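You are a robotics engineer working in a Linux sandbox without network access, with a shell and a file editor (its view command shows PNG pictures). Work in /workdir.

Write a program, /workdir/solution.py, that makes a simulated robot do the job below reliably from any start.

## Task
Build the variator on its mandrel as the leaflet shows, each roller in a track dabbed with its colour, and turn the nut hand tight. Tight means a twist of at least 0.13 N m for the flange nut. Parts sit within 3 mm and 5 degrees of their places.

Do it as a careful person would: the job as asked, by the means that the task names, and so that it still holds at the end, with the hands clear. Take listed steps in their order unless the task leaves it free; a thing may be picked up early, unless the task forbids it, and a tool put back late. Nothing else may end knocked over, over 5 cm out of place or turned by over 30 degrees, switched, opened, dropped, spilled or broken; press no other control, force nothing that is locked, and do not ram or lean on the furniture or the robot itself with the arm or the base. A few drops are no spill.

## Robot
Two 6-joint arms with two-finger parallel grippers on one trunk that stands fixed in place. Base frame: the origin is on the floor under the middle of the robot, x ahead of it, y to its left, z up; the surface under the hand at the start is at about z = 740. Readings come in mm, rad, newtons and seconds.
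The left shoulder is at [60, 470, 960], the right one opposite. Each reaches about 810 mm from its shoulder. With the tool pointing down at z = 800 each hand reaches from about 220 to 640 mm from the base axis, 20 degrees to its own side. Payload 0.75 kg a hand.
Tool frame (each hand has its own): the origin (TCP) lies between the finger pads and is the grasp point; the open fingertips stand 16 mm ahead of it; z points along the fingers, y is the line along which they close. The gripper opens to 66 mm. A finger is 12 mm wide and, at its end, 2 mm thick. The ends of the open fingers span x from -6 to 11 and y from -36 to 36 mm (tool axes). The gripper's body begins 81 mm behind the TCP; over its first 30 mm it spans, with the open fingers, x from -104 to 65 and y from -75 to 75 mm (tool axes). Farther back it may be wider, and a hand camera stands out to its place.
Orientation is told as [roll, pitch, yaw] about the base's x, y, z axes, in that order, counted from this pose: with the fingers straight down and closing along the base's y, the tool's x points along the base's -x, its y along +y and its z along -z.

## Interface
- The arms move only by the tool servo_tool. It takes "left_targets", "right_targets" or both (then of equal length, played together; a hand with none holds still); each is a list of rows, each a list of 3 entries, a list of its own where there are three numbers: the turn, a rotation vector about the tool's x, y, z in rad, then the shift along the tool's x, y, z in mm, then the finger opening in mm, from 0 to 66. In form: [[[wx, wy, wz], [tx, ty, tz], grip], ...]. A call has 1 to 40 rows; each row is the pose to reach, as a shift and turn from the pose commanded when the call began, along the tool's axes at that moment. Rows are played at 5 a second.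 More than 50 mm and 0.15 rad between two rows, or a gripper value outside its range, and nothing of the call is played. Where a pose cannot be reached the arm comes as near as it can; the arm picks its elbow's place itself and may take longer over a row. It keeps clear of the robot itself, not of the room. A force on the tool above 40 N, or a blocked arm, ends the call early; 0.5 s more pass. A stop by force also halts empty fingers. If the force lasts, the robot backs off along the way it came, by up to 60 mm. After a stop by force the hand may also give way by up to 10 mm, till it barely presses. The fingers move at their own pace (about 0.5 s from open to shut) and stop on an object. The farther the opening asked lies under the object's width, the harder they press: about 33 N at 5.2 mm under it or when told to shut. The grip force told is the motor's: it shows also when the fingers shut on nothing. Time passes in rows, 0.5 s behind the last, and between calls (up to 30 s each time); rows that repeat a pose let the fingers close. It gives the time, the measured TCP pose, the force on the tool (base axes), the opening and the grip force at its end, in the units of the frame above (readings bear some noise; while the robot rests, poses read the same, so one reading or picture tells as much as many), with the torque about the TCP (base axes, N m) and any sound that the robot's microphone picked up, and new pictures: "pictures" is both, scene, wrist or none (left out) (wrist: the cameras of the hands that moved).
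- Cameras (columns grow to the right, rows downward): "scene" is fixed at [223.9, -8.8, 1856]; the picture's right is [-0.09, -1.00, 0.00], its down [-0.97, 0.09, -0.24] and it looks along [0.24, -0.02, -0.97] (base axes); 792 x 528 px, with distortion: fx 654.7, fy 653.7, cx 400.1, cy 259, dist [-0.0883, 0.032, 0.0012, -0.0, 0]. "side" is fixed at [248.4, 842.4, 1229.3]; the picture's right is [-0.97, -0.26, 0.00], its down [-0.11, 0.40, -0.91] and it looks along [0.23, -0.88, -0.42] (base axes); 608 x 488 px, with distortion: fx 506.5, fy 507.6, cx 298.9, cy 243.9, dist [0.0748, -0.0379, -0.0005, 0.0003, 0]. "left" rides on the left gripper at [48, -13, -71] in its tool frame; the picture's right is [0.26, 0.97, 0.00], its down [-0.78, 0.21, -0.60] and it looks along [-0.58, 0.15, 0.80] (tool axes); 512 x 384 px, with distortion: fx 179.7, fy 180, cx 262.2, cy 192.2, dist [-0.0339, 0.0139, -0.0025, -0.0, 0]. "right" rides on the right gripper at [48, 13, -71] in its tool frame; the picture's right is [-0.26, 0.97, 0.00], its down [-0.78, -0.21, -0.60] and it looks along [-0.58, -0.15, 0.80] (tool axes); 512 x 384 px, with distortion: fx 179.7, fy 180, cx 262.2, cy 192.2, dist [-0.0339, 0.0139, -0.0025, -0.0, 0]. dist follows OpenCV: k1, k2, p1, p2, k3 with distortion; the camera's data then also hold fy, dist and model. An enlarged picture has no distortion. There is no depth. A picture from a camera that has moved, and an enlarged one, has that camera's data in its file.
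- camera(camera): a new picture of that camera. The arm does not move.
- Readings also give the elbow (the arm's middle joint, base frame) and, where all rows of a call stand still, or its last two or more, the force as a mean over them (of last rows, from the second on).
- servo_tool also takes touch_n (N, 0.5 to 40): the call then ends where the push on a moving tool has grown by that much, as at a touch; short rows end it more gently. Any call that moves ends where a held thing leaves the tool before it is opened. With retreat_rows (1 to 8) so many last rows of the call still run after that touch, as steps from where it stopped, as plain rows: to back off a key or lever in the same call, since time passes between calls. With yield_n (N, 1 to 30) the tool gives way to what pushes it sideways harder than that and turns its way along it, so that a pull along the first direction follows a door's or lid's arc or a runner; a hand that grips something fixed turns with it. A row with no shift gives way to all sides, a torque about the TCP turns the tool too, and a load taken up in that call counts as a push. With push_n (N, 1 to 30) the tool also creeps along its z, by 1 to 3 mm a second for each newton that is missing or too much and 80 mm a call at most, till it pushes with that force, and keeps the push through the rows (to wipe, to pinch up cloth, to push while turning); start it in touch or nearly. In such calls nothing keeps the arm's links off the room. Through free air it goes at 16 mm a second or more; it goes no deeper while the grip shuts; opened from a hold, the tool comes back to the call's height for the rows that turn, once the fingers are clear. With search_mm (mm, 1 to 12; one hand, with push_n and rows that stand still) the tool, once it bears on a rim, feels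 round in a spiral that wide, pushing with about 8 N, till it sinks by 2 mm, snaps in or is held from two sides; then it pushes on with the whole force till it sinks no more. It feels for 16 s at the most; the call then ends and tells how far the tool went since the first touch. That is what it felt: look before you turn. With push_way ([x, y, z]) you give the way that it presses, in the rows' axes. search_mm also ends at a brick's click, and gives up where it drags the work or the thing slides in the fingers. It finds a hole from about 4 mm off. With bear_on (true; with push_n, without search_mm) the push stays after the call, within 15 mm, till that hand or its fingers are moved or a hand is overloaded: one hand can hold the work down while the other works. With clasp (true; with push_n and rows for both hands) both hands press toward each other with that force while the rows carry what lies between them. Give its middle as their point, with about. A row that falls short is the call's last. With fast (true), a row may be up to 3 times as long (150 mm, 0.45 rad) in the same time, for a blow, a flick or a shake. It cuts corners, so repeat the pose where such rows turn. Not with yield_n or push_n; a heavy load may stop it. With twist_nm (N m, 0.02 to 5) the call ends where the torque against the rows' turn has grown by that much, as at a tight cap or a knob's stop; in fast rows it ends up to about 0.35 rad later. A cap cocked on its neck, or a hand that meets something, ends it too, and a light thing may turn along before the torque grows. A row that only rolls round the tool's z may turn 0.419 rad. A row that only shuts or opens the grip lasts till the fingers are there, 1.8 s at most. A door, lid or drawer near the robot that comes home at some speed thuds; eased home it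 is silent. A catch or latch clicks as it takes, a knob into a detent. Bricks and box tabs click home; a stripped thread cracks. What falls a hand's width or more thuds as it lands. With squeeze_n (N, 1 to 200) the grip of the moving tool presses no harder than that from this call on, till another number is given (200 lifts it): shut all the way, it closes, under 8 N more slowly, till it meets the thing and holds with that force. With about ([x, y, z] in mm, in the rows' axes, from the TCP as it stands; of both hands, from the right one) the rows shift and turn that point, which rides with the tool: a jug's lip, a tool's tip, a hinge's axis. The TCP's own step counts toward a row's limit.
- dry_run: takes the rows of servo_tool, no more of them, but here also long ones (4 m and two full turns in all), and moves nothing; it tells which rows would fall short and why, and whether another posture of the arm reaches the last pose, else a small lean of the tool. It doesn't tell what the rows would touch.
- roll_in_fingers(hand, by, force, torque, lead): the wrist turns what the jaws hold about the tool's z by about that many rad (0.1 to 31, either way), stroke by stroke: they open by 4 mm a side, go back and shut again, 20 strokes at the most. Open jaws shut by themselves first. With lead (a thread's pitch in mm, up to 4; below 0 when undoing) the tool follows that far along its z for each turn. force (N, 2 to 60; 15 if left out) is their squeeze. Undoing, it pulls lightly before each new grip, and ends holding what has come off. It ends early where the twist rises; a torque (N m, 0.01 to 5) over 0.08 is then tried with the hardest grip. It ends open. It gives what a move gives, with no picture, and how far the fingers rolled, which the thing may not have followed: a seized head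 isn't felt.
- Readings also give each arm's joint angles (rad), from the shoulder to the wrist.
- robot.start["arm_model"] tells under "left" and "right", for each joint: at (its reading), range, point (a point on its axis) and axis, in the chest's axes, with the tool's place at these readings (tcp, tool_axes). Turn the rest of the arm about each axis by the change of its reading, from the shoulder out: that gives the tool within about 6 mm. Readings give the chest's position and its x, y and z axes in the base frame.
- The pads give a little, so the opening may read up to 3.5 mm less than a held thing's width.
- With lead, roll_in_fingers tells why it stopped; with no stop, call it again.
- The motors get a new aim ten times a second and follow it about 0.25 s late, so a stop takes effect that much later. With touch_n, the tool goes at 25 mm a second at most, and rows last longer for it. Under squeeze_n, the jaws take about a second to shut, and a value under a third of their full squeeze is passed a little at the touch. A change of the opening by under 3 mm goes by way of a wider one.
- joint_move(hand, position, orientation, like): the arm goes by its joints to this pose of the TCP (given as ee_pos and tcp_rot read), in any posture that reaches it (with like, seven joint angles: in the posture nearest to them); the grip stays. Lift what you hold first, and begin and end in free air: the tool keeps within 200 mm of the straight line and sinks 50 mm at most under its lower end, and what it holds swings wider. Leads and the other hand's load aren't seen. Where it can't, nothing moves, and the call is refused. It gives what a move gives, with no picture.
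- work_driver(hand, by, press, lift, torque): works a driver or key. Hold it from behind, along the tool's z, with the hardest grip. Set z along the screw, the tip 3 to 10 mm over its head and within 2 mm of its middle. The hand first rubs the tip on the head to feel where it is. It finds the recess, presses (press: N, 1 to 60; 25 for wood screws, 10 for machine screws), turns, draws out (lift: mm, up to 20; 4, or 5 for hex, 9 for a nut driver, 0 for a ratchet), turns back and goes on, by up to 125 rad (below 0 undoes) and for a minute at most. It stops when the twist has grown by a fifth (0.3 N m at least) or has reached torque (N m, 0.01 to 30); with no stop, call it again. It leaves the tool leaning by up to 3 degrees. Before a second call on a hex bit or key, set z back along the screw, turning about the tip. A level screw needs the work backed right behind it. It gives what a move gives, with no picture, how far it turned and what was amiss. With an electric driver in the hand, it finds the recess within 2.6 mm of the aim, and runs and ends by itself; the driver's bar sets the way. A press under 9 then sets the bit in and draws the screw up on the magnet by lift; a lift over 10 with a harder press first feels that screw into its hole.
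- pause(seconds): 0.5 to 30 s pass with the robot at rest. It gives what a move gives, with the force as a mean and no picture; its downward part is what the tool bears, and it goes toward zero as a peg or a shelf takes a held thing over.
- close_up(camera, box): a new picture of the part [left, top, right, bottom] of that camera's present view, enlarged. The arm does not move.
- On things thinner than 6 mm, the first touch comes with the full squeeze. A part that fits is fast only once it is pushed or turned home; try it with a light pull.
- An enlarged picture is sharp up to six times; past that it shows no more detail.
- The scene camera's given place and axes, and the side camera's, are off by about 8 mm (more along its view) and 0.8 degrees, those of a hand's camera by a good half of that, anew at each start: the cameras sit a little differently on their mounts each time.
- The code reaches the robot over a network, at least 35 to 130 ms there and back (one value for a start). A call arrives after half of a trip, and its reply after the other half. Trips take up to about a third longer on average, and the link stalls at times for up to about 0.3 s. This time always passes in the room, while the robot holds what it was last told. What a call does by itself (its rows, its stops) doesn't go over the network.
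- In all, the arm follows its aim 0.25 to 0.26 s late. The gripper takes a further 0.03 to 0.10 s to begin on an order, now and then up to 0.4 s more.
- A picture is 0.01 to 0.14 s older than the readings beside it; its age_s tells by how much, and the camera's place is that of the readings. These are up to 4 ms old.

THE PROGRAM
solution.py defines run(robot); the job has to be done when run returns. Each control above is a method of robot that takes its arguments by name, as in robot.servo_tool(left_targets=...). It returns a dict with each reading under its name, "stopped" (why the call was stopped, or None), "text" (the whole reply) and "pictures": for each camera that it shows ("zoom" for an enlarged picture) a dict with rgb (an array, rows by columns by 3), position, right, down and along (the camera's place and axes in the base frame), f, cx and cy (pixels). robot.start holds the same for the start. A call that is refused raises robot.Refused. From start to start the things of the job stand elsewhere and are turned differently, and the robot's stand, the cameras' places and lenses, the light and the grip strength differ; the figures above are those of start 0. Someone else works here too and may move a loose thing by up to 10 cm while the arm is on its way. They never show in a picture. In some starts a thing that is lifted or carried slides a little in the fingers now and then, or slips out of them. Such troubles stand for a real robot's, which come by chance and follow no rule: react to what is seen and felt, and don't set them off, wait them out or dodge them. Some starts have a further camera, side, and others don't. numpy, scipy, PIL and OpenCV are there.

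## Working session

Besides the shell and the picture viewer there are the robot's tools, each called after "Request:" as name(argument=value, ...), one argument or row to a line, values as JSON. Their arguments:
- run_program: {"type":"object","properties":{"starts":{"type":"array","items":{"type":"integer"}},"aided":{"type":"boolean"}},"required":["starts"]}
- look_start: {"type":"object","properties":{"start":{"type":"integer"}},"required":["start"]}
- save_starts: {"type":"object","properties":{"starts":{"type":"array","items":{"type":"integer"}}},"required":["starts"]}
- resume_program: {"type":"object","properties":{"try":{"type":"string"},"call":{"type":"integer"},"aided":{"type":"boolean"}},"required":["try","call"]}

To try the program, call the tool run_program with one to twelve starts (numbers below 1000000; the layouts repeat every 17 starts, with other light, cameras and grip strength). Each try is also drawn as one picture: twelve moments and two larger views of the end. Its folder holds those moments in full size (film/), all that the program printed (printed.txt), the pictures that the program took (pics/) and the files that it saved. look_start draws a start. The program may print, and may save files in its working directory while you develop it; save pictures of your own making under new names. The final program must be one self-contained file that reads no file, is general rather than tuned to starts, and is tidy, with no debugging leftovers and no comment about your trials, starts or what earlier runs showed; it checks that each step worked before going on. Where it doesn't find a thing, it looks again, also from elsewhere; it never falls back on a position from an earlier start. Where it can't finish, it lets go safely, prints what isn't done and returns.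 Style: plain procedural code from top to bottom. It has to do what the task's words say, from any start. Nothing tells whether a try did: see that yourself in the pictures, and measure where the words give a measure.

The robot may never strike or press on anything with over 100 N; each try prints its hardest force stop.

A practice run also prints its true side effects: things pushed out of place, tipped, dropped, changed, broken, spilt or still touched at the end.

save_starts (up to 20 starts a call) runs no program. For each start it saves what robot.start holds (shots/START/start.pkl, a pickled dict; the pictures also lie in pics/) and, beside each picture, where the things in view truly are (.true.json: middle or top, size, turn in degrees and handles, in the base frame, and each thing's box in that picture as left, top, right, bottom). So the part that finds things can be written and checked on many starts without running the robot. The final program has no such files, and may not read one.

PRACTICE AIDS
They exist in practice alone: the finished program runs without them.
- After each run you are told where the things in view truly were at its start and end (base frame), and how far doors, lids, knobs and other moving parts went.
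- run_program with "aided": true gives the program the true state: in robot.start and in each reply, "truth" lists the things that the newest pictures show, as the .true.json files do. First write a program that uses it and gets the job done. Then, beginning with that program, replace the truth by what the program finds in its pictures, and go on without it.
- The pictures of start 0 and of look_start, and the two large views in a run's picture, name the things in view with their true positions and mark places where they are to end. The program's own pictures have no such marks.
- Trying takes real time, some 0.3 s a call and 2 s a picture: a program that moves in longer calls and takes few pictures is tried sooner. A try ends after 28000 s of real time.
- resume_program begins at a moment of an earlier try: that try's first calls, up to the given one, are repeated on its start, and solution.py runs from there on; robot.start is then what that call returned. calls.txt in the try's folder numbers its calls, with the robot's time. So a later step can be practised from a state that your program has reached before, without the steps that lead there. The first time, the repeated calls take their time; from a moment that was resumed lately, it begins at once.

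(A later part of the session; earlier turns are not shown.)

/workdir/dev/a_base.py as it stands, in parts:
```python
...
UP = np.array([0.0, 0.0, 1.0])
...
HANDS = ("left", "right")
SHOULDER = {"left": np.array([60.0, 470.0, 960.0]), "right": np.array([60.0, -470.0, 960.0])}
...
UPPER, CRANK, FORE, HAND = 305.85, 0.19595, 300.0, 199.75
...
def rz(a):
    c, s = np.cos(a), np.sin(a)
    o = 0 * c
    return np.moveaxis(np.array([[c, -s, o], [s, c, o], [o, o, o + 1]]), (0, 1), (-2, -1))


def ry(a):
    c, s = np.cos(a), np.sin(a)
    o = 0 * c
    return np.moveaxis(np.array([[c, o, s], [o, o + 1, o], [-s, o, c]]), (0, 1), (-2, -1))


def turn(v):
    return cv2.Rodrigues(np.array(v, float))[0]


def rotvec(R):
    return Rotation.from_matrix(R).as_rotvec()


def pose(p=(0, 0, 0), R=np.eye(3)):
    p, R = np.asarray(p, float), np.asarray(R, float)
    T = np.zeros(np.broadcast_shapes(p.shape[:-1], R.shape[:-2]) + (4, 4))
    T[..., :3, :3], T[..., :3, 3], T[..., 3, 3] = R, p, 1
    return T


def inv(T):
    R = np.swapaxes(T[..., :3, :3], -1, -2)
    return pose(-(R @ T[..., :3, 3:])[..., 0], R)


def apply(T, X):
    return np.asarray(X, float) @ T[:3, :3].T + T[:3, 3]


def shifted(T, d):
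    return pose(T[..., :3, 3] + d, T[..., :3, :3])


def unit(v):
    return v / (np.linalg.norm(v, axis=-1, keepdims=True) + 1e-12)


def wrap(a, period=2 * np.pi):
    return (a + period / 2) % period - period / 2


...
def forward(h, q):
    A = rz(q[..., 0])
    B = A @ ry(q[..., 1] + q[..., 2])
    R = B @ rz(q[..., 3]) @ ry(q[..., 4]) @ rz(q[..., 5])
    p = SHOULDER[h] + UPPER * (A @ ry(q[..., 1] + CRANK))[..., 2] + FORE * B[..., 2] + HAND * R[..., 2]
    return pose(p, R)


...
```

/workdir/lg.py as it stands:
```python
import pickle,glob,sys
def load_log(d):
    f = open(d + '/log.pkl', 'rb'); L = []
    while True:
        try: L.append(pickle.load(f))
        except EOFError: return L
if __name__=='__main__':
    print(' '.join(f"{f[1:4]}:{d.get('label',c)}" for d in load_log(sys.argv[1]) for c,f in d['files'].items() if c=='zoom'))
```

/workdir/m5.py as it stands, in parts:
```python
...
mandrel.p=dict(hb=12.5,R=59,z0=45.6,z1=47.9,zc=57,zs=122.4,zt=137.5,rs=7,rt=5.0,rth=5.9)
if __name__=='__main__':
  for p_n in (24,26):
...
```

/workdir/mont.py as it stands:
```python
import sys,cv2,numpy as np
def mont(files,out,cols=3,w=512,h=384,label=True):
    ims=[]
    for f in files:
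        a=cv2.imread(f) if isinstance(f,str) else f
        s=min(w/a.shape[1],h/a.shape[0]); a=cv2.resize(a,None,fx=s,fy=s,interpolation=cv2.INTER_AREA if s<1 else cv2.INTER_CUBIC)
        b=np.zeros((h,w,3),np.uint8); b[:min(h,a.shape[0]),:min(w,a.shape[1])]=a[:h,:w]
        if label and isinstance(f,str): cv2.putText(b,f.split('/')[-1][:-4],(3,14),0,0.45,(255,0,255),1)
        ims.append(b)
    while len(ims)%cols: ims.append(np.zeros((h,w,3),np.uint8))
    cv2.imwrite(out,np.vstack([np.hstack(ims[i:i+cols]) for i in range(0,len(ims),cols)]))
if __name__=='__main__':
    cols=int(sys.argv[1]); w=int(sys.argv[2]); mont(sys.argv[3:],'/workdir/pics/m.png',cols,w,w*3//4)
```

```bash
cd /workdir; cat dev/e6.py; cat > c2.py <<'E'
from dv import *
for r in ('010_start13','010_start11','010_start7','010_start6'):
    F=pickle.load(open('runs/'+r+'/fits.pkl','rb'))
    print(r)
    for f in F:
        if f['score']<0.6: continue
        Tw=f['cam']@f['obj']; mid=apply(Tw,f['mid']); e=mid-apply(f['T0'],f['mid'])
        rv=rotvec(Tw[:3,:3]@f['T0'][:3,:3].T)
        Tq=forward(f['h'],f['q']);Tj=forward(f['h'],f['qj'])
        print(f"{f['label']:22s} {f['score']:.2f} q",f['q'].round(2),'err',e.round(1),'rot',np.degrees(rv).round(1),'q-qj',((f['q']-f['qj'])*1e3).round(1))
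E
python3 c2.py | head -90
```

```text
HP = np.array([[x * a, y * b, z] for a in (-1, 0, 1) for b in (-1, -0.6, 0, 0.6, 1) for x, y, z in ((9, 36, 16), (15, 42, -5), (22, 48, -25), (30, 58, -50), (30, 75, -81))] + [[x, y, z] for x in (40, 65) for y in (-25, 25) for z in (-57, -85)] + [[x, y, z] for x in (-70, -120) for y in (-25, 25) for z in (-100, -140)], float)
def high(h, q, z=905):
    T = forward(h, q)
    return inverse(h, shifted(T, [0, 0, max(0, z - apply(T, HP)[:, 2].min())]))
def shot(c, view, X, rad):
    d = np.array(X) - view['position']
    x = np.array([d @ view['right'], d @ view['down'], d @ view['along']])
    u = np.array([view['cx'], view['cy']]) + view['f'] * x[:2] / x[2]
    H, Wd = view['rgb'].shape[:2]
    s = np.clip(view['f'] * rad / x[2], H / 12, H / 2 - 2)
    u = np.clip(u, [s * Wd / H, s], [Wd - s * Wd / H, H - s])
    return W['robot'].close_up(camera=c, box=[int(u[0] - s * Wd / H), int(u[1] - s), int(u[0] + s * Wd / H), int(u[1] + s)])
def go(h, path, **kw):
    r = follow(h, path, **kw); a = ARM[h]
    W['robot'].note('go', hand=h, want=path[-1], q=a['q'], aim=a['aim'], way=a['way'].copy(), slack=a['slack'].copy())
    if r['stopped']: print(r['stopped'])
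    return r
def where(name, k=0):
    return np.array([t['centre'] for t in W['robot'].start['truth'] if name in t['name']][k])
def viewpose(h, X, dyaw, tilt, roll, zmin, extra):
    s = X - SHOULDER[h]
    R = tool_axes(np.arctan2(s[1], s[0]) + np.radians(dyaw), np.radians(tilt)) @ turn([np.radians(roll), 0, 0])
    a = R @ unit(np.array([-0.4, 0.15 if h == 'left' else -0.15, 0.87]))
    c = np.array([48, -13 if h == 'left' else 13, -71.0])
    for dist in np.arange(100, 400, 5):
        Y = apply(pose(X - a * dist - R @ c, R), HP); r = np.hypot(*(Y[:, :2] - where('mandrel')[:2]).T); rf = np.hypot(*(Y[:, :2] - where('face')[:2]).T)
        if Y[:, 2].min() > zmin and not np.any((r < 40) & (Y[:, 2] < 905) | (r < 105) & (Y[:, 2] < 830) | (rf < 80) & (Y[:, 2] < 825)): break
    q = inverse(h, pose(X - a * (dist + extra) - R @ c, R))
    if q[2] < 0.6 or high(h, q)[2] < 0.5 or not 0.3 < q[4] < 2.1 or abs(q[5]) > 2.9 or abs(q[3]) > 1.3: return None
    return q
def park(h):
    go(h, [high(h, ARM[h]['q']), inverse(h, pose([330, 400 if h == 'left' else -400, 1020], tool_axes(0, 0)))])
def run(robot):
    W['robot'] = robot = Logged(robot)
    take_in(robot.start)
    rng = np.random.default_rng(1)
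    for h in HANDS: wake(h); park(h)
    for h in HANDS:
        robot.label = 'fingers ' + h
        go(h, [inverse(h, pose([420, 330 if h == 'left' else -330, 950], tool_axes(0, 0)))])
        for g in (66, 50, 33, 18, 8, 0, 66):
            r = play(h, [ARM[h]['aim']] * 5, [g] * 5, pictures='wrist')
            T = forward(h, ARM[h]['q']); shot(h, r['pictures'][h], apply(T, [0, 0, 0]), 45 if g > 30 else 28)
        for name, n, rad, zmin in (('mandrel', 18, 100, 830), ('face' if h == 'left' else 'ramp', 12, 70, 825)):
            X = where(name); k = 0
            for _ in range(300):
                q = viewpose(h, X, rng.uniform(-110, 110), rng.uniform(-30, 45), rng.uniform(-12, 12), zmin, rng.uniform(0, 30))
                if q is None: continue
                robot.label = name + ' ' + h
                r = go(h, [high(h, ARM[h]['q']), high(h, q), q], pictures='wrist')
                shot(h, r['pictures'][h], X, rad)
                if k % 4 == 0:
                    d = rng.choice([-1, 1], 6) * [0.012, 0.012, 0.012, 0.03, 0.03, 0.04]
                    for s in (1, -1):
                        robot.label = name + ' ' + h + ' again'
                        r = go(h, [q + s * d, q], pictures='wrist')
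                        shot(h, r['pictures'][h], X, rad)
                if k % 4 == 2:
                    for i in range(4):
                        robot.label = 'fine'
                        go(h, [q])
                k += 1
                if k == n: break
        park(h)
010_start13
mandrel left           0.80 q [-0.88  0.61  1.09 -0.11  1.53  0.84] err [ 1.2 -0.7  1. ] rot [ 1.9 -1.7 -1.7] q-qj [ 1.7  0.7 -2.6 -0.8  0.8 -1.2]
mandrel left again     0.80 q [-0.88  0.61  1.09 -0.12  1.54  0.84] err [ 1.  -0.3  1. ] rot [ 1.9 -1.7 -1.7] q-qj [ 0.3 -0.9 -0.   1.5 -2.   0.5]
mandrel left again     0.79 q [-0.88  0.6   1.09 -0.11  1.53  0.84] err [ 1.2 -0.5  0.9] rot [ 1.9 -1.7 -1.7] q-qj [ 0.2  2.3 -1.3  1.1  0.5 -0.1]
mandrel left           0.84 q [-0.95  0.65  1.04 -0.13  1.54 -0.11] err [ 5.4 -3.3  2.3] rot [ 1.3 -1.9 -1.6] q-qj [ 0.9 -0.2 -1.1  1.1 -0.8 -1.7]
mandrel left           0.82 q [-0.75  0.38  1.75 -0.53  0.8   1.45] err [-9.1 -2.7 -0.9] rot [ 1.8 -1.4 -3.1] q-qj [-0.2  0.6 -0.7  0.2 -0.9  0. ]
mandrel left           0.75 q [-0.75  0.81  0.86 -0.27  1.63  1.72] err [-2.9  3.5 -2.3] rot [ 2.3 -1.7 -1.9] q-qj [-0.1  1.4 -0.7 -0.1 -2.2  0.7]
mandrel left           0.83 q [-0.78  0.84  0.73 -0.47  1.65 -1.42] err [ 7.4  3.1 -4.5] rot [ 1.6 -2.4 -1.4] q-qj [ 0.4  1.3 -0.3 -1.1 -0.2 -1. ]
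mandrel left again     0.83 q [-0.79  0.84  0.73 -0.47  1.64 -1.42] err [ 7.5  3.  -4.4] rot [ 1.6 -2.3 -1.4] q-qj [-0.3  1.8 -3.9 -3.5  1.7 -2.1]
mandrel left again     0.83 q [-0.79  0.84  0.72 -0.47  1.64 -1.43] err [ 7.9  3.2 -4.2] rot [ 1.7 -2.4 -1.4] q-qj [-1.1  1.1 -2.  -0.8  0.5 -1.3]
mandrel left           0.81 q [-0.93  0.74  0.83 -0.19  1.69 -0.32] err [ 6.7 -2.1  1.2] rot [ 1.3 -2.1 -1.3] q-qj [ 0.7 -0.2  0.1 -0.1 -0.9 -0.4]
mandrel left           0.75 q [-1.16  0.28  1.9   0.45  0.59 -0.6 ] err [ -0.9 -13.3   8.2] rot [ 0.8 -1.9 -3.1] q-qj [ 1.3  0.4  0.8  2.  -0.9 -1.3]
mandrel left           0.82 q [-1.12  0.32  1.81  0.26  0.61 -0.85] err [  1.3 -10.6   8.1] rot [ 1.  -2.  -2.8] q-qj [ 1.   0.1  0.   0.5 -1.8 -1.7]
mandrel left again     0.82 q [-1.12  0.32  1.82  0.27  0.61 -0.85] err [  1.2 -10.7   8.1] rot [ 1.1 -1.9 -2.7] q-qj [ 0.1 -0.4 -0.2 -1.  -0.3 -1.1]
mandrel left again     0.83 q [-1.11  0.32  1.81  0.26  0.61 -0.86] err [  1.4 -10.7   8. ] rot [ 1.  -2.  -2.8] q-qj [ 0.5 -0.4  0.1 -0.5 -0.4 -2.3]
mandrel left           0.83 q [-0.86  0.78  0.76 -0.33  1.59 -1.66] err [ 9.6  3.4 -2. ] rot [ 1.8 -2.4 -1.3] q-qj [-0.1  1.7 -3.1 -1.6  0.5 -1.4]
mandrel left           0.66 q [-1.1   0.28  1.75  0.21  0.84  0.04] err [ 0.3 -9.6  6.3] rot [ 1.2 -1.8 -2.5] q-qj [ 1.7  1.1 -0.2  0.4 -0.4 -1.5]
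mandrel left           0.81 q [-1.32  0.79  1.07  0.58  1.37 -2.05] err [ 7.2 -8.8 14.3] rot [ 0.5 -2.5 -2. ] q-qj [ 0.3  1.8  0.6 -1.6 -1.3 -1.5]
mandrel left           0.84 q [-0.72  0.37  1.76 -0.57  0.81  1.57] err [-9.6 -2.1 -1.9] rot [ 1.8 -1.4 -3. ] q-qj [ 1.5  2.  -2.6 -1.8 -3.3  0.1]
mandrel left again     0.85 q [-0.72  0.37  1.77 -0.58  0.8   1.58] err [-10.   -2.4  -1.8] rot [ 1.8 -1.4 -3. ] q-qj [ 0.6  0.4 -2.4 -1.2 -1.9 -1. ]
mandrel left again     0.85 q [-0.72  0.36  1.77 -0.58  0.8   1.59] err [-9.8 -2.2 -1.8] rot [ 1.8 -1.4 -3. ] q-qj [ 0.5  0.9 -2.5 -0.6 -1.9  0.4]
mandrel left           0.83 q [-0.97  0.68  0.96 -0.02  1.63  0.49] err [ 3.1 -2.7  2.6] rot [ 1.4 -1.9 -1.3] q-qj [ 0.3  0.7 -1.3  1.3  0.6 -0.8]
mandrel left           0.75 q [-0.73  0.61  1.21 -0.32  1.34  1.84] err [-4.7  4.1 -2.7] rot [ 2.3 -1.7 -2.2] q-qj [ 1.3  1.1 -0.5 -0.2 -0.2 -0.1]
mandrel left           0.77 q [-1.01  0.43  1.36 -0.11  1.23 -0.57] err [ 7.6 -4.5  4. ] rot [ 1.  -2.5 -2. ] q-qj [ 0.   0.4 -1.4  0.1  0.2 -0.6]
mandrel left           0.85 q [-1.02  0.74  0.87 -0.08  1.54 -1.22] err [ 9.9 -1.7  3.7] rot [ 1.3 -2.5 -1.5] q-qj [-0.2  0.6 -1.2 -0.1 -0.1 -1.4]
mandrel left again     0.85 q [-1.02  0.74  0.87 -0.08  1.54 -1.22] err [10.1 -1.9  3.7] rot [ 1.2 -2.5 -1.5] q-qj [ 0.2  0.7 -4.  -0.2  2.3  2. ]
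mandrel left again     0.85 q [-1.02  0.74  0.87 -0.08  1.54 -1.23] err [ 9.9 -1.9  3.6] rot [ 1.3 -2.5 -1.5] q-qj [-1.   0.5 -1.7 -0.4  0.2 -2.5]
mandrel left           0.88 q [-1.01  0.77  0.76  0.18  1.71  1.61] err [1.6 1.6 3.8] rot [ 1.8 -2.  -1.1] q-qj [ 1.1  2.7 -4.  -0.5  0.4 -0.9]
face left              0.74 q [-0.51  0.79  1.01  0.04  1.31  1.44] err [-2.9  0.3 -1.1] rot [ 2.8 -0.8 -2.1] q-qj [ 0.9  1.2 -2.1 -0.8 -0.1 -0.3]
face left again        0.74 q [-0.52  0.78  1.02  0.04  1.31  1.44] err [-3.   0.1 -1. ] rot [ 2.8 -0.8 -2.1] q-qj [ 1.1  1.1 -1.9 -1.1 -0.   1.2]
face left again        0.73 q [-0.52  0.78  1.02  0.03  1.3   1.44] err [-2.6  0.3 -0.9] rot [ 2.7 -0.8 -2.1] q-qj [ 0.6  0.8 -3.4  0.8 -0.4  0.6]
face left              0.72 q [-0.64  0.77  1.09  0.28  1.26  1.33] err [-1.1 -2.   1.5] rot [ 2.6 -1.2 -2. ] q-qj [ 1.9  1.3 -0.7  0.8 -1.4 -1.5]
face left              0.78 q [-0.35  0.73  1.13 -0.31  1.31  1.02] err [-4.4 -0.1 -4.3] rot [ 2.6 -0.5 -2.4] q-qj [ 1.   1.  -0.5 -0.7 -0.1 -1.2]
face left              0.82 q [-0.87  0.72  1.18  0.5   1.17 -1.62] err [ 9.8 -5.6 10.5] rot [ 1.6 -1.9 -2.3] q-qj [-0.   0.8 -1.1 -1.4 -0.8 -0.5]
face left              0.79 q [-0.71  0.94  0.75  0.21  1.52 -0.92] err [ 7.5 -1.9  4.7] rot [ 1.9 -1.6 -1.7] q-qj [-0.4  0.9 -1.   0.1 -0.4 -2. ]
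face left again        0.79 q [-0.71  0.93  0.77  0.21  1.51 -0.93] err [ 7.3 -2.1  4.5] rot [ 1.9 -1.6 -1.8] q-qj [-1.   2.2  1.2 -0.8  2.7 -1.4]
face left again        0.79 q [-0.71  0.94  0.76  0.21  1.51 -0.93] err [ 7.7 -2.2  4.8] rot [ 1.9 -1.6 -1.7] q-qj [ 0.8  1.1 -2.3 -2.1  1.6 -0.9]
face left              0.76 q [-0.5   0.87  0.87 -0.18  1.38 -1.03] err [ 5.1  2.1 -1.8] rot [ 2.2 -1.5 -1.9] q-qj [-1.3  2.1 -2.9 -0.1  0.7 -1.4]
face left              0.75 q [-0.03  0.85  1.12 -0.72  1.42  2.06] err [-15.6   0.8 -11.8] rot [ 3.  -0.1 -2.8] q-qj [-0.5  3.4 -4.  -1.9 -0.8 -1.7]
face left              0.76 q [-0.56  0.85  0.97  0.01  1.35  0.44] err [ 1.  -3.5  0.4] rot [ 2.2 -1.  -2.1] q-qj [-0.3  1.8 -1.9  1.  -0.7 -1.3]
face left              0.76 q [ 0.01  0.3   2.16 -1.24  0.77  2.26] err [-20.5 -13.   -7.2] rot [ 2.  -0.1 -4.1] q-qj [-0.4  2.  -2.6 -2.  -0.6  0.1]
face left again        0.78 q [ 0.01  0.29  2.17 -1.24  0.76  2.26] err [-20.9 -13.3  -7. ] rot [ 2.  -0.1 -4.1] q-qj [-0.1  1.5 -1.4 -0.9  0.5  0.2]
face left again        0.77 q [ 0.02  0.29  2.17 -1.24  0.76  2.26] err [-20.9 -13.3  -7.5] rot [ 2.  -0.1 -4.1] q-qj [-0.7  1.7 -1.6 -2.7 -1.1  0.4]
face left              0.80 q [-0.49  0.31  1.97 -0.24  0.37  0.73] err [ -5.9 -11.8  -0.9] rot [ 2.1 -0.7 -3.6] q-qj [ 0.4  2.4 -2.3  0.9 -1.1 -2.7]
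face left              0.75 q [-0.6   0.6   1.39  0.11  0.99  0.37] err [ 0.7 -5.5  0.8] rot [ 2.2 -1.1 -2.6] q-qj [ 1.2 -0.3  0.4 -0.7 -2.  -0.8]
face left              0.77 q [-0.51  0.8   1.   -0.12  1.35 -0.19] err [ 3.6 -1.4 -1. ] rot [ 2.1 -1.2 -2.1] q-qj [-0.7  0.5 -2.2  0.5 -0.1 -1.3]
mandrel right          0.68 q [ 0.77  0.76  1.07  0.45  1.32 -1.76] err [ 0.6 -8.7  3.6] rot [-0.9  1.3  0.4] q-qj [ 1.1  1.5 -2.2 -0.3  1.2  1.4]
mandrel right again    0.68 q [ 0.77  0.75  1.06  0.45  1.33 -1.75] err [ 0.4 -9.   3.8] rot [-1.   1.2  0.3] q-qj [-0.5 -1.7 -1.9 -0.4 -0.4  0.5]
mandrel right again    0.67 q [ 0.76  0.77  1.06  0.45  1.33 -1.75] err [ 0.6 -8.6  3.9] rot [-0.9  1.2  0.2] q-qj [ 0.2  2.4 -3.7 -0.2  1.9  2.4]
mandrel right          0.76 q [ 0.83  0.77  0.87  0.21  1.47 -1.98] err [ 2.9 -8.4  3.6] rot [-0.4  1.2 -1.5] q-qj [ 0.3  4.1 -6.7  0.   4.3  2. ]
mandrel right          0.81 q [ 1.18  0.52  1.23 -0.19  1.33  0.06] err [-6.4 -7.5  1. ] rot [-0.1  1.2 -1.6] q-qj [-0.7  0.4  2.2 -0.7  0.1  0.4]
mandrel right          0.77 q [ 0.8   0.48  1.47  0.37  0.99 -1.51] err [-1.5 -8.1  1.5] rot [ 0.1  1.6 -1.4] q-qj [-0.8  0.3 -1.   0.5 -0.6 -0.3]
mandrel right          0.87 q [0.89 0.83 0.75 0.36 1.46 1.69] err [-0.1  4.7  6.9] rot [-0.2  1.1 -1. ] q-qj [ 1.4  1.4 -3.1 -0.8  1.1  2.1]
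mandrel right again    0.87 q [0.89 0.83 0.76 0.36 1.46 1.68] err [0.1 4.9 6.8] rot [-0.2  1.1 -1. ] q-qj [ 0.1  2.  -3.8 -2.7  1.6  3.3]
mandrel right again    0.88 q [0.89 0.82 0.76 0.35 1.46 1.69] err [-0.1  4.9  7.2] rot [-0.2  1.1 -1. ] q-qj [ 1.5  3.3 -7.2 -1.7  8.9  3.4]
mandrel right          0.80 q [1.07 0.64 1.05 0.07 1.26 1.35] err [-4.   3.   3.8] rot [ 0.   0.9 -1.5] q-qj [ 1.2  1.4 -1.7 -2.3  0.2  1.7]
mandrel right          0.77 q [ 0.83  0.55  1.29  0.35  1.23 -0.85] err [-5.7 -6.5  3.6] rot [ 0.   1.5 -1. ] q-qj [ 0.2  1.  -1.7 -1.1  0.2  2.4]
mandrel right          0.81 q [ 0.68  0.61  1.48  0.79  1.02 -1.84] err [-1.4 -6.4  2.1] rot [ 0.1  1.7 -1.2] q-qj [ 0.4  2.  -1.9 -1.5  0.8  2.4]
mandrel right          0.78 q [ 0.75  0.47  1.79  1.01  0.68 -1.62] err [-3.8 -4.2  1.9] rot [ 0.5  2.  -0.3] q-qj [ 1.3  0.8 -0.8 -1.5  0.4  1.9]
mandrel right again    0.78 q [ 0.75  0.46  1.8   1.02  0.67 -1.62] err [-3.7 -4.   1.9] rot [ 0.6  2.  -0.3] q-qj [ 0.1  1.1 -2.1 -0.4  0.9  1.9]
mandrel right again    0.79 q [ 0.75  0.46  1.81  1.01  0.67 -1.62] err [-3.8 -4.2  1.9] rot [ 0.6  1.9 -0.3] q-qj [ 0.7 -0.7  0.7 -3.9 -0.4  1.7]
mandrel right          0.79 q [ 1.03  0.46  1.43  0.05  1.06 -0.21] err [-6.4 -6.   1.4] rot [ 0.1  1.4 -1.3] q-qj [ 0.5  1.3 -0.8  0.5  0.2  1.4]
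mandrel right          0.76 q [ 1.43  0.82  1.17 -0.84  1.21  2.04] err [ 0.4  1.  -0.3] rot [ 0.8  0.5 -1.5] q-qj [-0.7  1.8 -2.  -1.7  1.4 -2.1]
mandrel right          0.67 q [ 1.24  0.86  0.81 -0.37  1.4   1.93] err [0.  3.5 2. ] rot [ 0.4  0.7 -1.3] q-qj [ 0.3  3.4 -4.7 -0.7  2.2  0.4]
mandrel right          0.81 q [ 1.07  0.54  1.25 -0.01  1.26 -0.04] err [-6.8 -6.2  2. ] rot [-0.2  1.2 -1.6] q-qj [ 0.8 -1.8  4.3 -2.2 -3.4  0.3]
mandrel right again    0.81 q [ 1.07  0.54  1.24 -0.02  1.27 -0.04] err [-6.9 -6.2  2.1] rot [-0.2  1.2 -1.6] q-qj [-0.4 -0.8  1.8  0.3 -1.3  0.4]
mandrel right again    0.83 q [ 1.07  0.54  1.23 -0.02  1.27 -0.05] err [-7.  -5.9  2.4] rot [-0.2  1.3 -1.6] q-qj [ 0.4 -0.   0.  -0.7  0.8  1.6]
mandrel right          0.76 q [ 1.16  0.53  1.39 -0.2   0.99  0.7 ] err [-5.9 -2.3  1. ] rot [ 0.1  1.3 -1.8] q-qj [-0.6  1.   0.2 -1.5  0.8  0.3]
mandrel right          0.79 q [ 1.24  0.77  0.83 -0.46  1.63 -1.1 ] err [ -0.4 -11.6   4.3] rot [ 0.3  0.5 -1.7] q-qj [-1.4  0.2 -0.8 -0.8 -0.   0.5]
mandrel right          0.74 q [ 1.1   0.42  1.54 -0.06  0.87  0.33] err [-6.6 -3.7  0.7] rot [-0.1  1.5 -1.7] q-qj [-0.8  0.9 -0.6 -0.9 -0.6  1.1]
mandrel right          0.83 q [ 1.4   0.54  1.65 -0.93  0.83  1.57] err [-1.4 -2.9 -1.5] rot [ 0.8  0.7 -1.6] q-qj [ 0.3  1.  -0.1 -0.4  0.7  0.8]
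mandrel right again    0.83 q [ 1.4   0.54  1.64 -0.92  0.84  1.57] err [-1.2 -2.9 -1.5] rot [ 0.8  0.7 -1.6] q-qj [-0.1  1.4 -1.6 -1.1 -0.4  0.1]
mandrel right again    0.83 q [ 1.4   0.54  1.65 -0.93  0.84  1.57] err [-1.  -2.8 -1.3] rot [ 0.7  0.7 -1.7] q-qj [-0.6  0.6 -2.  -1.1  1.6 -1. ]
mandrel right          0.83 q [ 1.14  0.56  1.22 -0.21  1.31 -0.37] err [-4.6 -9.1  1.6] rot [-0.1  1.1 -1.7] q-qj [-0.6  1.3 -1.  -0.9 -0.4  0.8]
ramp right             0.82 q [ 0.95  0.39  1.87 -0.74  0.77  1.69] err [-2.8  0.7 -3.2] rot [ 0.6  0.3 -2.6] q-qj [-0.7  0.7 -0.6 -3.1 -0.8  3.1]
ramp right again       0.82 q [ 0.95  0.4   1.87 -0.73  0.77  1.67] err [-3.   0.5 -3.3] rot [ 0.6  0.3 -2.6] q-qj [-0.5  1.4 -1.1 -3.5  0.   1.8]
ramp right again       0.82 q [ 0.95  0.4   1.87 -0.74  0.77  1.67] err [-3.1  0.6 -3.4] rot [ 0.6  0.3 -2.6] q-qj [ 0.6  1.1 -1.3 -2.5 -0.2  3. ]
ramp right             0.78 q [ 0.65  0.64  1.32 -0.16  1.29 -0.42] err [-8.3 -4.3  0.5] rot [ 0.3  0.6 -2.4] q-qj [-0.3  0.8  3.1 -0.2 -1.7  1.5]
ramp right             0.73 q [ 0.69  0.47  1.63 -0.14  0.89  0.88] err [-5.5  3.6 -1.3] rot [ 0.4  0.7 -2.4] q-qj [ 1.1  1.3 -1.  -2.1  0.2  1.8]
ramp right             0.78 q [ 0.68  0.54  1.55 -0.36  0.99 -1.53] err [ -0.5 -10.2   1.6] rot [-0.3  0.6 -2.5] q-qj [-1.3  1.7 -2.7 -1.2 -0.1 -0. ]
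ramp right             0.78 q [ 0.78  0.64  1.37 -0.47  1.27 -1.04] err [-4.1 -9.4  2.3] rot [ 0.2  0.6 -2.6] q-qj [-1.6  1.2 -1.1 -0.5  0.8  0.5]
ramp right again       0.79 q [ 0.78  0.63  1.39 -0.48  1.26 -1.03] err [-4.2 -9.7  2.2] rot [ 0.2  0.6 -2.6] q-qj [-0.4 -0.2 -0.5 -0.9  0.6  0.4]
ramp right again       0.79 q [ 0.78  0.63  1.38 -0.48  1.26 -1.03] err [-4.  -9.4  2. ] rot [ 0.2  0.5 -2.6] q-qj [-1.6  0.6 -0.7 -0.9 -0.  -0.7]
ramp right             0.75 q [ 0.57  0.73  1.13  0.03  1.47 -0.05] err [-8.6  1.   2.2] rot [ 0.3  1.  -2.2] q-qj [ 1.2  1.9 -1.4 -0.9  0.5  1.3]
ramp right             0.72 q [0.52 0.67 1.25 0.18 1.24 1.22] err [-1.   7.   2.5] rot [ 0.1  1.1 -2.1] q-qj [ 0.7  1.6 -3.  -2.4  0.4  2.7]
ramp right             0.85 q [ 0.3   0.44  1.66  0.37  0.99 -1.6 ] err [-4.7 -5.1 -0.3] rot [ 0.5  1.3 -2.1] q-qj [ 0.2  0.8 -2.  -1.  -0.3  0.8]
ramp right             0.75 q [0.42 0.81 1.05 0.35 1.46 0.96] err [-1.4  6.9  4.8] rot [ 0.5  0.8 -1.9] q-qj [-0.   1.3 -1.4 -1.1 -0.4  2.1]
ramp right again       0.74 q [0.42 0.81 1.04 0.35 1.46 0.96] err [-1.4  7.2  5.1] rot [ 0.7  0.6 -2. ] q-qj [ 0.9 -3.9 -0.2 -2.2 -5.1  3. ]
ramp right again       0.74 q [0.42 0.81 1.05 0.35 1.46 0.95] err [-1.5  7.   4.9] rot [ 0.7  0.7 -1.9] q-qj [ 0.6 -1.3 -0.4 -0.5  0.8  3.2]
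ramp right             0.77 q [ 0.41  0.43  1.65  0.23  0.98 -1.11] err [-7.1 -4.6 -0.4] rot [ 0.5  1.2 -2.1] q-qj [-0.3  1.4  1.  -0.7 -1.6  1.9]Traceback (most recent call last):
  File "/workdir/c2.py", line 10, in <module>
    print(f"{f['label']:22s} {f['score']:.2f} q",f['q'].round(2),'err',e.round(1),'rot',np.degrees(rv).round(1),'q-qj',((f['q']-f['qj'])*1e3).round(1))
    ~~~~~^^^^^^^^^^^^^^^^^^^^^^^^^^^^^^^^^^^^^^^^^^^^^^^^^^^^^^^^^^^^^^^^^^^^^^^^^^^^^^^^^^^^^^^^^^^^^^^^^^^^^^^^^^^^^^^^^^^^^^^^^^^^^^^^^^^^^^^^^^^^^^
BrokenPipeError: [Errno 32] Broken pipe
```

```bash
cd /workdir
cat > c3.py <<'E'
from dv import *
from scipy.optimize import least_squares
def chain(h,q):
    """joint axes and points"""
    A=rz(q[0]); p0=SHOULDER[h]; B=A@ry(q[1]+q[2]); p2=p0+UPPER*(A@ry(q[1]+CRANK))[:,2]; p3=p2+FORE*B[:,2]
    C=B@rz(q[3]); D=C@ry(q[4])
    return np.array([UP,A[:,1],A[:,1],B[:,2],C[:,1],D[:,2]]),np.array([p0,p0,p2,p3,p3,p3])
def grav(h,q):
    ax,pt=chain(h,q); T=forward(h,q)
    masses=[(1,0.8,pt[1]+0.65*(pt[2]-pt[1])),(2,0.65,pt[2]+0.55*(pt[3]-pt[2])),(5,0.9,pt[3]+90*T[:3,2]-10*T[:3,0])]
    return np.array([sum(m*9.81*np.cross(c-pt[j],-UP)@ax[j]/1000 for k,m,c in masses if k>=j) for j in range(6)])
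def se(d): return pose(d[:3],turn(np.array(d[3:])/1000))
groups=dict(off=6,mount=6,sag=4,base=6,gain=6,link=3,ecc=12,f=1,back=6)
def model(P,f,h):
    q=f['q'].copy(); q0=f['q']
    q=q+P['off']/1000+np.r_[0,P['sag'],0]*f['g']/1000+P['gain']*(q0-[0,.6,1.2,0,1.2,0])/1000+(P['ecc'][:6]*np.sin(q0)+P['ecc'][6:]*np.cos(q0))/1000+P['back']*(2*f['way']-1)/1000
    T=forward(h,q); ax,pt=chain(h,q)
    T=shifted(T,P['link'][0]*unit(pt[2]-pt[1])+P['link'][1]*unit(pt[3]-pt[2])+P['link'][2]*ax[1])
    S=pose(SHOULDER[h]); return S@se(P['base'])@inv(S)@T@f['mount']@se(P['mount'])
def solve(F,h,use,free_obj=False,show=False):
    names=sorted({f['name'] for f in F})
    def unpack(x):
        P={};i=0
        for g,n in groups.items():
            P[g]=x[i:i+n] if g in use else np.zeros(n); i+=n*(g in use)
        return P,x[i:]
    def res(x,raw=False):
        P,o=unpack(x); out=[];R=[]
        for f in F:
            ob=f['obj'].copy(); c=apply(ob,f['mid']); ob=shifted(ob,[0,0,c[2]*P['f'][0]/1000])
            Tw=model(P,f,h)@ob; mid=apply(Tw,f['mid']); k=names.index(f['name'])
            oo=o[6*k:6*k+6]
            e=np.r_[mid-apply(f['T0'],f['mid'])-oo[:3],rotvec(Tw[:3,:3]@(turn(oo[3:]/1000)@f['T0'][:3,:3]).T)*1000]
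            if f['name']=='mandrel': e[5]=wrap(e[5],np.pi*1000)
            R.append(e); out.append(e/[.2,.2,.2,2,2,2])
        if raw: return np.array(R)
        n=len(x)-len(o)
        pri=np.concatenate([([.1,.1,.3,.5,.5,10] if nm=='mandrel' else [3,3,3,300,300,20]) if not free_obj else [30,30,30,300,300,300] for nm in names])
        return np.r_[np.concatenate(out),x[:n]/40,o/pri]
    n=sum(groups[g] for g in use)+6*len(names)
    s=least_squares(res,np.zeros(n),loss='soft_l1',x_scale=1.0,max_nfev=25)
    R=res(s.x,True); P,o=unpack(s.x)
    print(f"  {'+'.join(use):42s} rms",np.sqrt((R**2).mean(0)).round(2), 'med',np.median(abs(R),0).round(2)*1.48)
    if show:
        for g in use: print('      ',g,P[g].round(1))
        print('       obj',o.round(1))
    return P
if __name__=='__main__':
  for r in sys.argv[1:]:
    A=pickle.load(open('runs/'+r+'/fits.pkl','rb'))
    for h in HANDS:
        F=[f for f in A if f['h']==h and f['score']>0.66 and 'again' not in f['label']]
        for f in F: f['g']=grav(h,f['q'])
        print(r,h,len(F))
        if len(F)<8: continue
        solve(F,h,['off','mount'])
        solve(F,h,['off','mount','sag'],show=True)
        solve(F,h,['off','mount','sag','base'])
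        solve(F,h,['off','mount','sag','gain'])
        solve(F,h,['off','mount','sag','link'])
        solve(F,h,['off','mount','sag','f'])
        solve(F,h,['off','mount','sag','back'])
E
time python3 c3.py 010_start13
```

```text
010_start13 left 29
  off+mount                                  rms [0.15 0.18 0.2  1.8  1.88 1.46] med [0.13 0.16 0.22 1.14 1.75 1.05]
  off+mount+sag                              rms [0.17 0.19 0.24 2.03 2.42 1.52] med [0.15 0.16 0.31 2.01 2.13 1.29]
       off [ 20.9   1.4  -0.3 -51.1  -6.6  -1.1]
       mount [ 2.5 -2.6 -1.6 -2.1  5.5  2.6]
       sag [-0.2  2.3 -1.7 -1. ]
       obj [-0.5  0.4 -2.7  2.7  3.  -1.8  1.1 -1.3  0.6 -0.1  1.7  0.8]
  off+mount+sag+base                         rms [0.14 0.15 0.21 1.59 1.67 1.43] med [0.13 0.16 0.21 1.45 1.61 0.83]
  off+mount+sag+gain                         rms [0.15 0.17 0.21 1.83 2.07 1.43] med [0.1  0.22 0.18 1.17 2.4  1.38]
  off+mount+sag+link                         rms [0.16 0.17 0.21 1.72 1.77 1.41] med [0.15 0.19 0.22 1.35 1.88 0.71]
  off+mount+sag+f                            rms [0.16 0.17 0.19 1.79 1.94 1.4 ] med [0.15 0.16 0.21 1.35 1.79 0.87]
  off+mount+sag+back                         rms [0.13 0.17 0.19 1.93 2.35 1.47] med [0.13 0.13 0.21 0.99 2.18 0.9 ]
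010_start13 right 30
  off+mount                                  rms [0.14 0.19 0.24 3.34 2.34 5.22] med [0.12 0.18 0.27 3.32 1.82 2.6 ]
  off+mount+sag                              rms [0.13 0.18 0.24 3.25 2.4  5.2 ] med [0.13 0.19 0.25 2.89 2.41 2.32]
       off [  8.2   0.4  -2.5 -10.7 -15.8 -11.1]
       mount [ -4.5   4.6   4.   -2.    4.  -10.4]
       sag [ 0.3  2.2  3.2 -3.3]
       obj [ 0.   0.   0.5 -0.6  2.7  6.2  0.1  1.2 -2.  -0.3  1.9 -5.5]
  off+mount+sag+base                         rms [0.12 0.18 0.23 3.25 2.27 5.24] med [0.13 0.19 0.25 2.72 2.28 2.72]
  off+mount+sag+gain                         rms [0.13 0.17 0.23 3.25 2.29 5.3 ] med [0.13 0.22 0.25 2.53 2.32 2.77]
  off+mount+sag+link                         rms [0.13 0.18 0.24 3.19 2.44 5.19] med [0.12 0.18 0.25 2.83 2.47 2.37]
  off+mount+sag+f                            rms [0.14 0.17 0.23 3.25 2.4  5.19] med [0.15 0.21 0.27 2.86 2.38 2.26]
  off+mount+sag+back                         rms [0.14 0.17 0.23 3.24 2.4  5.23] med [0.1  0.18 0.22 2.63 2.65 2.15]
real	1m6.255s
user	1m6.215s
sys	0m0.095s
```

```bash
cd /workdir; sed -i "s/s=least_squares(res,np.zeros(n),loss='soft_l1',x_scale=1.0,max_nfev=25)/s=least_squares(res,np.zeros(n),method='lm',max_nfev=4*(n+1))/" c3.py
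python3 - <<'E'
import re
s=open('/workdir/c3.py').read()
i=s.index("        solve(F,h,['off','mount'])")
s=s[:i]+"        solve(F,h,['off','mount'],show=True)\n        solve(F,h,['off','mount','sag'],show=True)\n        solve(F,h,['off','mount','sag','base','f'],show=True)\n"
open('/workdir/c3.py','w').write(s)
E
time (python3 c3.py 010_start13 010_start11 > o1.txt & python3 c3.py 010_start7 010_start6 > o2.txt; wait); cat o1.txt o2.txt
```

```text
010_start13 left 29
  off+mount                                  rms [0.21 0.25 0.24 1.9  2.7  1.51] med [0.28 0.28 0.22 1.26 3.69 1.12]
       off [ 21.3   0.1   9.8 -52.3  -5.7  -3.1]
       mount [ 2.2 -2.8 -1.7 -2.8  6.9  1.2]
       obj [-1.4  0.8 -3.2  2.   6.6  3.4  0.3 -0.5  0.2  0.9  2.6  5.5]
  off+mount+sag                              rms [0.17 0.23 0.21 1.86 2.68 1.42] med [0.19 0.25 0.19 1.2  3.03 0.83]
       off [ 21.1  -3.2   3.4 -52.   -7.4  -2.8]
       mount [ 2.2 -2.6 -1.8 -2.3  6.7  1.3]
       sag [ 0.1  2.8  0.2 -4.2]
       obj [-1.6  1.  -2.6  2.1  5.7  2.7  0.2 -0.3  0.6  0.7  2.3  4.9]
  off+mount+sag+base+f                       rms [0.14 0.15 0.19 1.49 1.64 1.35] med [0.13 0.15 0.21 1.66 1.58 0.77]
       off [  7.   13.2   0.9 -52.4  -7.   -3.7]
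       mount [ 2.1 -2.4 -0.8 -1.2  6.9  0.5]
       sag [-0.3  1.4  0.4 -1.3]
       base [ 1.4  4.  -1.6 -6.4 -9.2  7. ]
       f [-4.2]
       obj [-0.5  0.1 -2.8 -1.7  2.9 -2.9  0.  -0.   0.   0.  -0.  -0.7]
010_start13 right 30
  off+mount                                  rms [0.16 0.2  0.25 3.37 2.5  5.07] med [0.13 0.22 0.33 3.89 2.56 1.95]
       off [  8.2   4.4   3.  -10.7 -15.1 -11.5]
       mount [ -4.4   4.7   3.7  -2.2   3.5 -11.4]
       obj [ 0.2  0.3  0.5 -1.   1.5  8.   0.2  1.3 -2.2 -1.7  2.  -4.4]
  off+mount+sag                              rms [0.14 0.18 0.24 3.16 2.63 5.06] med [0.12 0.18 0.25 3.17 3.03 1.98]
       off [  8.3  -0.2  -2.6 -10.8 -16.4 -11.4]
       mount [ -4.4   4.4   4.1  -2.5   3.6 -11.3]
       sag [ 0.2  2.4  3.2 -3.4]
       obj [ 0.1  0.1  0.5 -0.7  1.2  8.   0.1  1.2 -2.  -0.8  1.  -4.5]
  off+mount+sag+base+f                       rms [0.14 0.17 0.22 3.13 2.32 5.08] med [0.16 0.21 0.27 3.24 2.21 1.94]
       off [  2.    6.4  -3.7 -10.5 -16.  -11.2]
       mount [ -4.4   4.6   4.7  -1.8   3.5 -11. ]
       sag [ 0.1  2.   3.1 -2.5]
       base [-2.7  0.6 -1.9  4.  -4.5  2. ]
       f [-4.2]
       obj [ 0.  -0.   0.  -0.  -0.   3.2 -0.8  0.8 -2.7  1.5 -0.5 -9.4]
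010_start11 left 25
  off+mount                                  rms [0.29 0.25 0.34 1.95 2.58 1.76] med [0.31 0.18 0.41 2.22 1.49 0.61]
       off [ 29.4   5.6  -8.7 -60.3  39.6  -2.9]
       mount [-0.2  2.4  7.1  1.9  0.9 -2.9]
       obj [-3.3  3.7 -0.6  2.1 -3.2 11.  -0.4  0.4  0.7  0.5 -1.1  5.8]
  off+mount+sag                              rms [0.24 0.19 0.22 2.04 2.85 1.64] med [0.22 0.18 0.22 1.86 1.88 0.62]
       off [ 29.4  11.7  -0.9 -60.5  40.9  -3.7]
       mount [-0.3  2.4  7.2  1.6  1.6 -3.4]
       sag [-0.4 -3.1 -0.2  1.4]
       obj [-3.   3.5 -1.2  1.9 -2.1 12.5 -0.2  0.1  0.2  0.6 -0.8  7.4]
  off+mount+sag+base+f                       rms [0.14 0.13 0.2  1.63 2.21 1.53] med [0.15 0.13 0.27 1.81 2.03 0.86]
       off [  9.8  -5.   -3.2 -59.9  42.6  -2.7]
       mount [-0.2  3.   6.3  2.   1.4 -2.2]
       sag [ 0.2  0.3 -0.9 -5.3]
       base [ 6.2  2.  -3.8 -1.2  3.7  9.9]
       f [-1.4]
       obj [-0.9  0.6 -2.1  1.3 -0.2  0.6  0.  -0.   0.   0.  -0.  -4.2]
010_start11 right 30
  off+mount                                  rms [0.16 0.14 0.21 1.16 2.27 3.51] med [0.13 0.1  0.18 1.01 1.29 1.69]
       off [  9.8   1.7   1.3 -22.   -9.9  -1.5]
       mount [-0.1  4.9 -0.4  9.1  3.5  0.8]
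       obj [-0.  -0.   0.4 -0.9 -0.3 -1.7  0.7  1.1 -1.6  0.4 93.   0.3]
  off+mount+sag                              rms [0.17 0.12 0.19 0.95 2.3  3.48] med [0.15 0.12 0.19 0.83 1.49 1.81]
       off [  9.8   0.2   7.  -21.8 -10.5  -1.4]
       mount [-0.1  4.6 -0.   7.9  3.9  0.7]
       sag [ 0.1 -1.3  3.5  2.9]
       obj [-0.  -0.   0.1 -0.6 -0.5 -1.6  0.6  1.  -2.   0.4 92.6  0.4]
  off+mount+sag+base+f                       rms [0.16 0.11 0.18 0.99 2.25 3.4 ] med [0.15 0.09 0.16 1.02 1.02 1.45]
       off [  4.2  -1.6   5.7 -22.1  -9.7  -2.1]
       mount [ 0.   5.2 -0.4  9.2  3.2 -0.1]
       sag [ 0.3 -0.7  2.1  1.2]
       base [-0.3  0.6 -2.2  3.4  0.7  4.2]
       f [-0.7]
       obj [ 0.  -0.   0.  -0.  -0.  -2.5 -0.2  1.2 -3.3  2.3 94.5 -0.2]
010_start7 left 29
  off+mount                                  rms [0.19 0.27 0.33 2.24 1.58 1.4 ] med [0.18 0.27 0.18 2.29 1.67 0.78]
       off [ 15.6  -0.3   0.8 -42.9   1.1  31.5]
       mount [  1.9   1.5   3.3   3.2 -21.5  23.1]
       obj [ -0.6  -0.   -1.6 287.6   1.    9.    0.2  -0.2   0.8   1.8   0.8   2.1]
  off+mount+sag                              rms [0.18 0.26 0.33 2.23 1.52 1.39] med [0.16 0.24 0.19 2.46 1.97 0.74]
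       off [ 15.5  -4.8   2.9 -42.5   0.6  31.5]
       mount [  2.    1.2   3.7   2.6 -21.9  22.8]
       sag [ 0.3 -0.   3.1  1.5]
       obj [ -0.7   0.1  -1.5 286.8   0.2   8.8   0.1  -0.1   0.7   1.7   0.6   1.6]
  off+mount+sag+base+f                       rms [0.17 0.24 0.31 1.74 1.21 1.3 ] med [0.13 0.21 0.19 1.61 1.21 1.05]
       off [  6.6 -14.    8.1 -42.3   3.3  32.3]
       mount [  2.    2.    2.7   4.5 -21.9  23.8]
       sag [ 0.7 -2.1 -3.4 -0.8]
       base [ 0.7  1.8 -4.7 -0.2  3.5  6.6]
       f [1.4]
       obj [ -0.3   0.3  -3.1 284.4  -0.5   5.1   0.   -0.    0.    0.    0.   -2. ]
010_start7 right 26
  off+mount                                  rms [0.34 0.27 0.44 2.33 3.32 2.71] med [0.43 0.31 0.4  2.31 3.39 1.85]
       off [-21.8   3.3  -5.5  36.8  38.7  -6.3]
       mount [ 3.4  0.6  1.7  1.4  2.5 -6.2]
       obj [ -0.6  -0.6   0.7   0.4  -2.1 -16.5  -2.8  -1.4  -1.5  -1.7  -5.4 -12.9]
  off+mount+sag                              rms [0.25 0.15 0.19 2.16 2.96 2.54] med [0.25 0.18 0.19 1.67 3.   1.86]
       off [-21.7  15.5   3.2  36.4  39.   -6.2]
       mount [ 3.4  0.5  1.8  0.6  3.1 -5.6]
       sag [-0.8 -3.9  0.2  7.1]
       obj [ -0.2  -0.2  -0.4   0.3  -2.1 -16.6  -2.3  -1.1  -3.4  -2.4  -4.6 -13.1]
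  off+mount+sag+base+f                       rms [0.18 0.15 0.17 1.89 2.15 2.1 ] med [0.13 0.21 0.15 1.17 1.79 1.48]
       off [-4.2 -0.8  5.  35.6 40.8 -7.5]
       mount [ 3.2  0.1  0.9 -1.9  3.5 -6.9]
       sag [-0.2 -2.2  1.5  3.5]
       base [ 9.  -4.1  1.  -2.   8.6 -4.3]
       f [2.2]
       obj [-0.   0.   0.  -0.   0.  -1.3  0.1 -1.  -2.3 -2.7  0.1  3. ]
010_start6 left 29
  off+mount                                  rms [0.2  0.23 0.15 4.01 2.86 1.86] med [0.25 0.12 0.15 2.26 2.4  1.11]
       off [ 25.4   5.5  -2.3 -56.   14.8  55.9]
       mount [  1.2  -0.4  -0.8  -0.8 -29.1  48. ]
       obj [-2.2  2.  -2.2  0.7  6.7  6.7 -0.   0.   0.7  0.3  1.9  7.3]
  off+mount+sag                              rms [0.2  0.23 0.15 3.98 2.8  1.85] med [0.25 0.13 0.16 2.47 2.22 1.11]
       off [ 25.3   5.5   1.  -55.9  15.3  55.8]
       mount [  1.2  -0.4  -0.8  -0.7 -29.   47.9]
       sag [ 0.1 -1.2 -0.8  1.9]
       obj [-2.1  1.9 -2.3  1.   6.9  6.7  0.  -0.1  0.7  0.4  1.9  7.3]
  off+mount+sag+base+f                       rms [0.21 0.23 0.15 3.74 1.96 1.83] med [0.27 0.18 0.13 3.4  1.52 1.32]
       off [  8.4  10.8  -2.6 -56.5  16.6  55.5]
       mount [  1.2   0.4  -1.7   0.9 -29.1  47.4]
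       sag [-0.  -0.7 -2.3 -0.2]
       base [ 2.5  2.9 -3.6 -3.8 -7.4  8.3]
       f [1.3]
       obj [-0.3 -0.1 -2.4 -2.1  4.1 -1.   0.   0.   0.   0.  -0.  -0.6]
010_start6 right 29
  off+mount                                  rms [0.29 0.52 0.41 3.57 2.62 1.64] med [0.34 0.4  0.41 2.97 1.45 2.23]
       off [-18.1   6.   -4.1  13.5  35.1 -19.6]
       mount [  0.3  -1.3  -1.1   1.9  10.8 -16.4]
       obj [ -0.5  -0.9   0.2   2.6   0.4  -9.8  -3.9  -6.   -2.   31.9 103.  -14.1]
  off+mount+sag                              rms [0.29 0.46 0.32 3.68 2.61 1.46] med [0.25 0.33 0.34 2.06 1.76 1.85]
       off [-18.2  15.4   5.6  13.7  37.5 -19.7]
       mount [  0.4  -1.   -1.4   2.2  10.7 -16.6]
       sag [-0.5 -4.4 -1.8  2.3]
       obj [ -0.2  -0.4  -0.3   2.2   0.7  -9.8  -3.6  -5.9  -2.9  31.4 104.7 -14.4]
  off+mount+sag+base+f                       rms [0.2  0.22 0.33 2.78 2.55 1.5 ] med [0.21 0.27 0.38 1.95 1.57 1.3 ]
       off [ -3.4   8.9  -6.5  14.1  36.4 -19.3]
       mount [  0.2  -0.9  -2.4   1.7  11.6 -15.4]
       sag [-0.4  2.6  4.1 -2.9]
       base [ 7.6  0.3 -0.5  0.8 -5.8 -3.3]
       f [1.7]
       obj [  0.   -0.    0.   -0.   -0.    1.4  -0.1   0.   -0.5  31.1 104.3  -3.4]
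real	0m21.615s
user	0m42.101s
sys	0m0.120s
```

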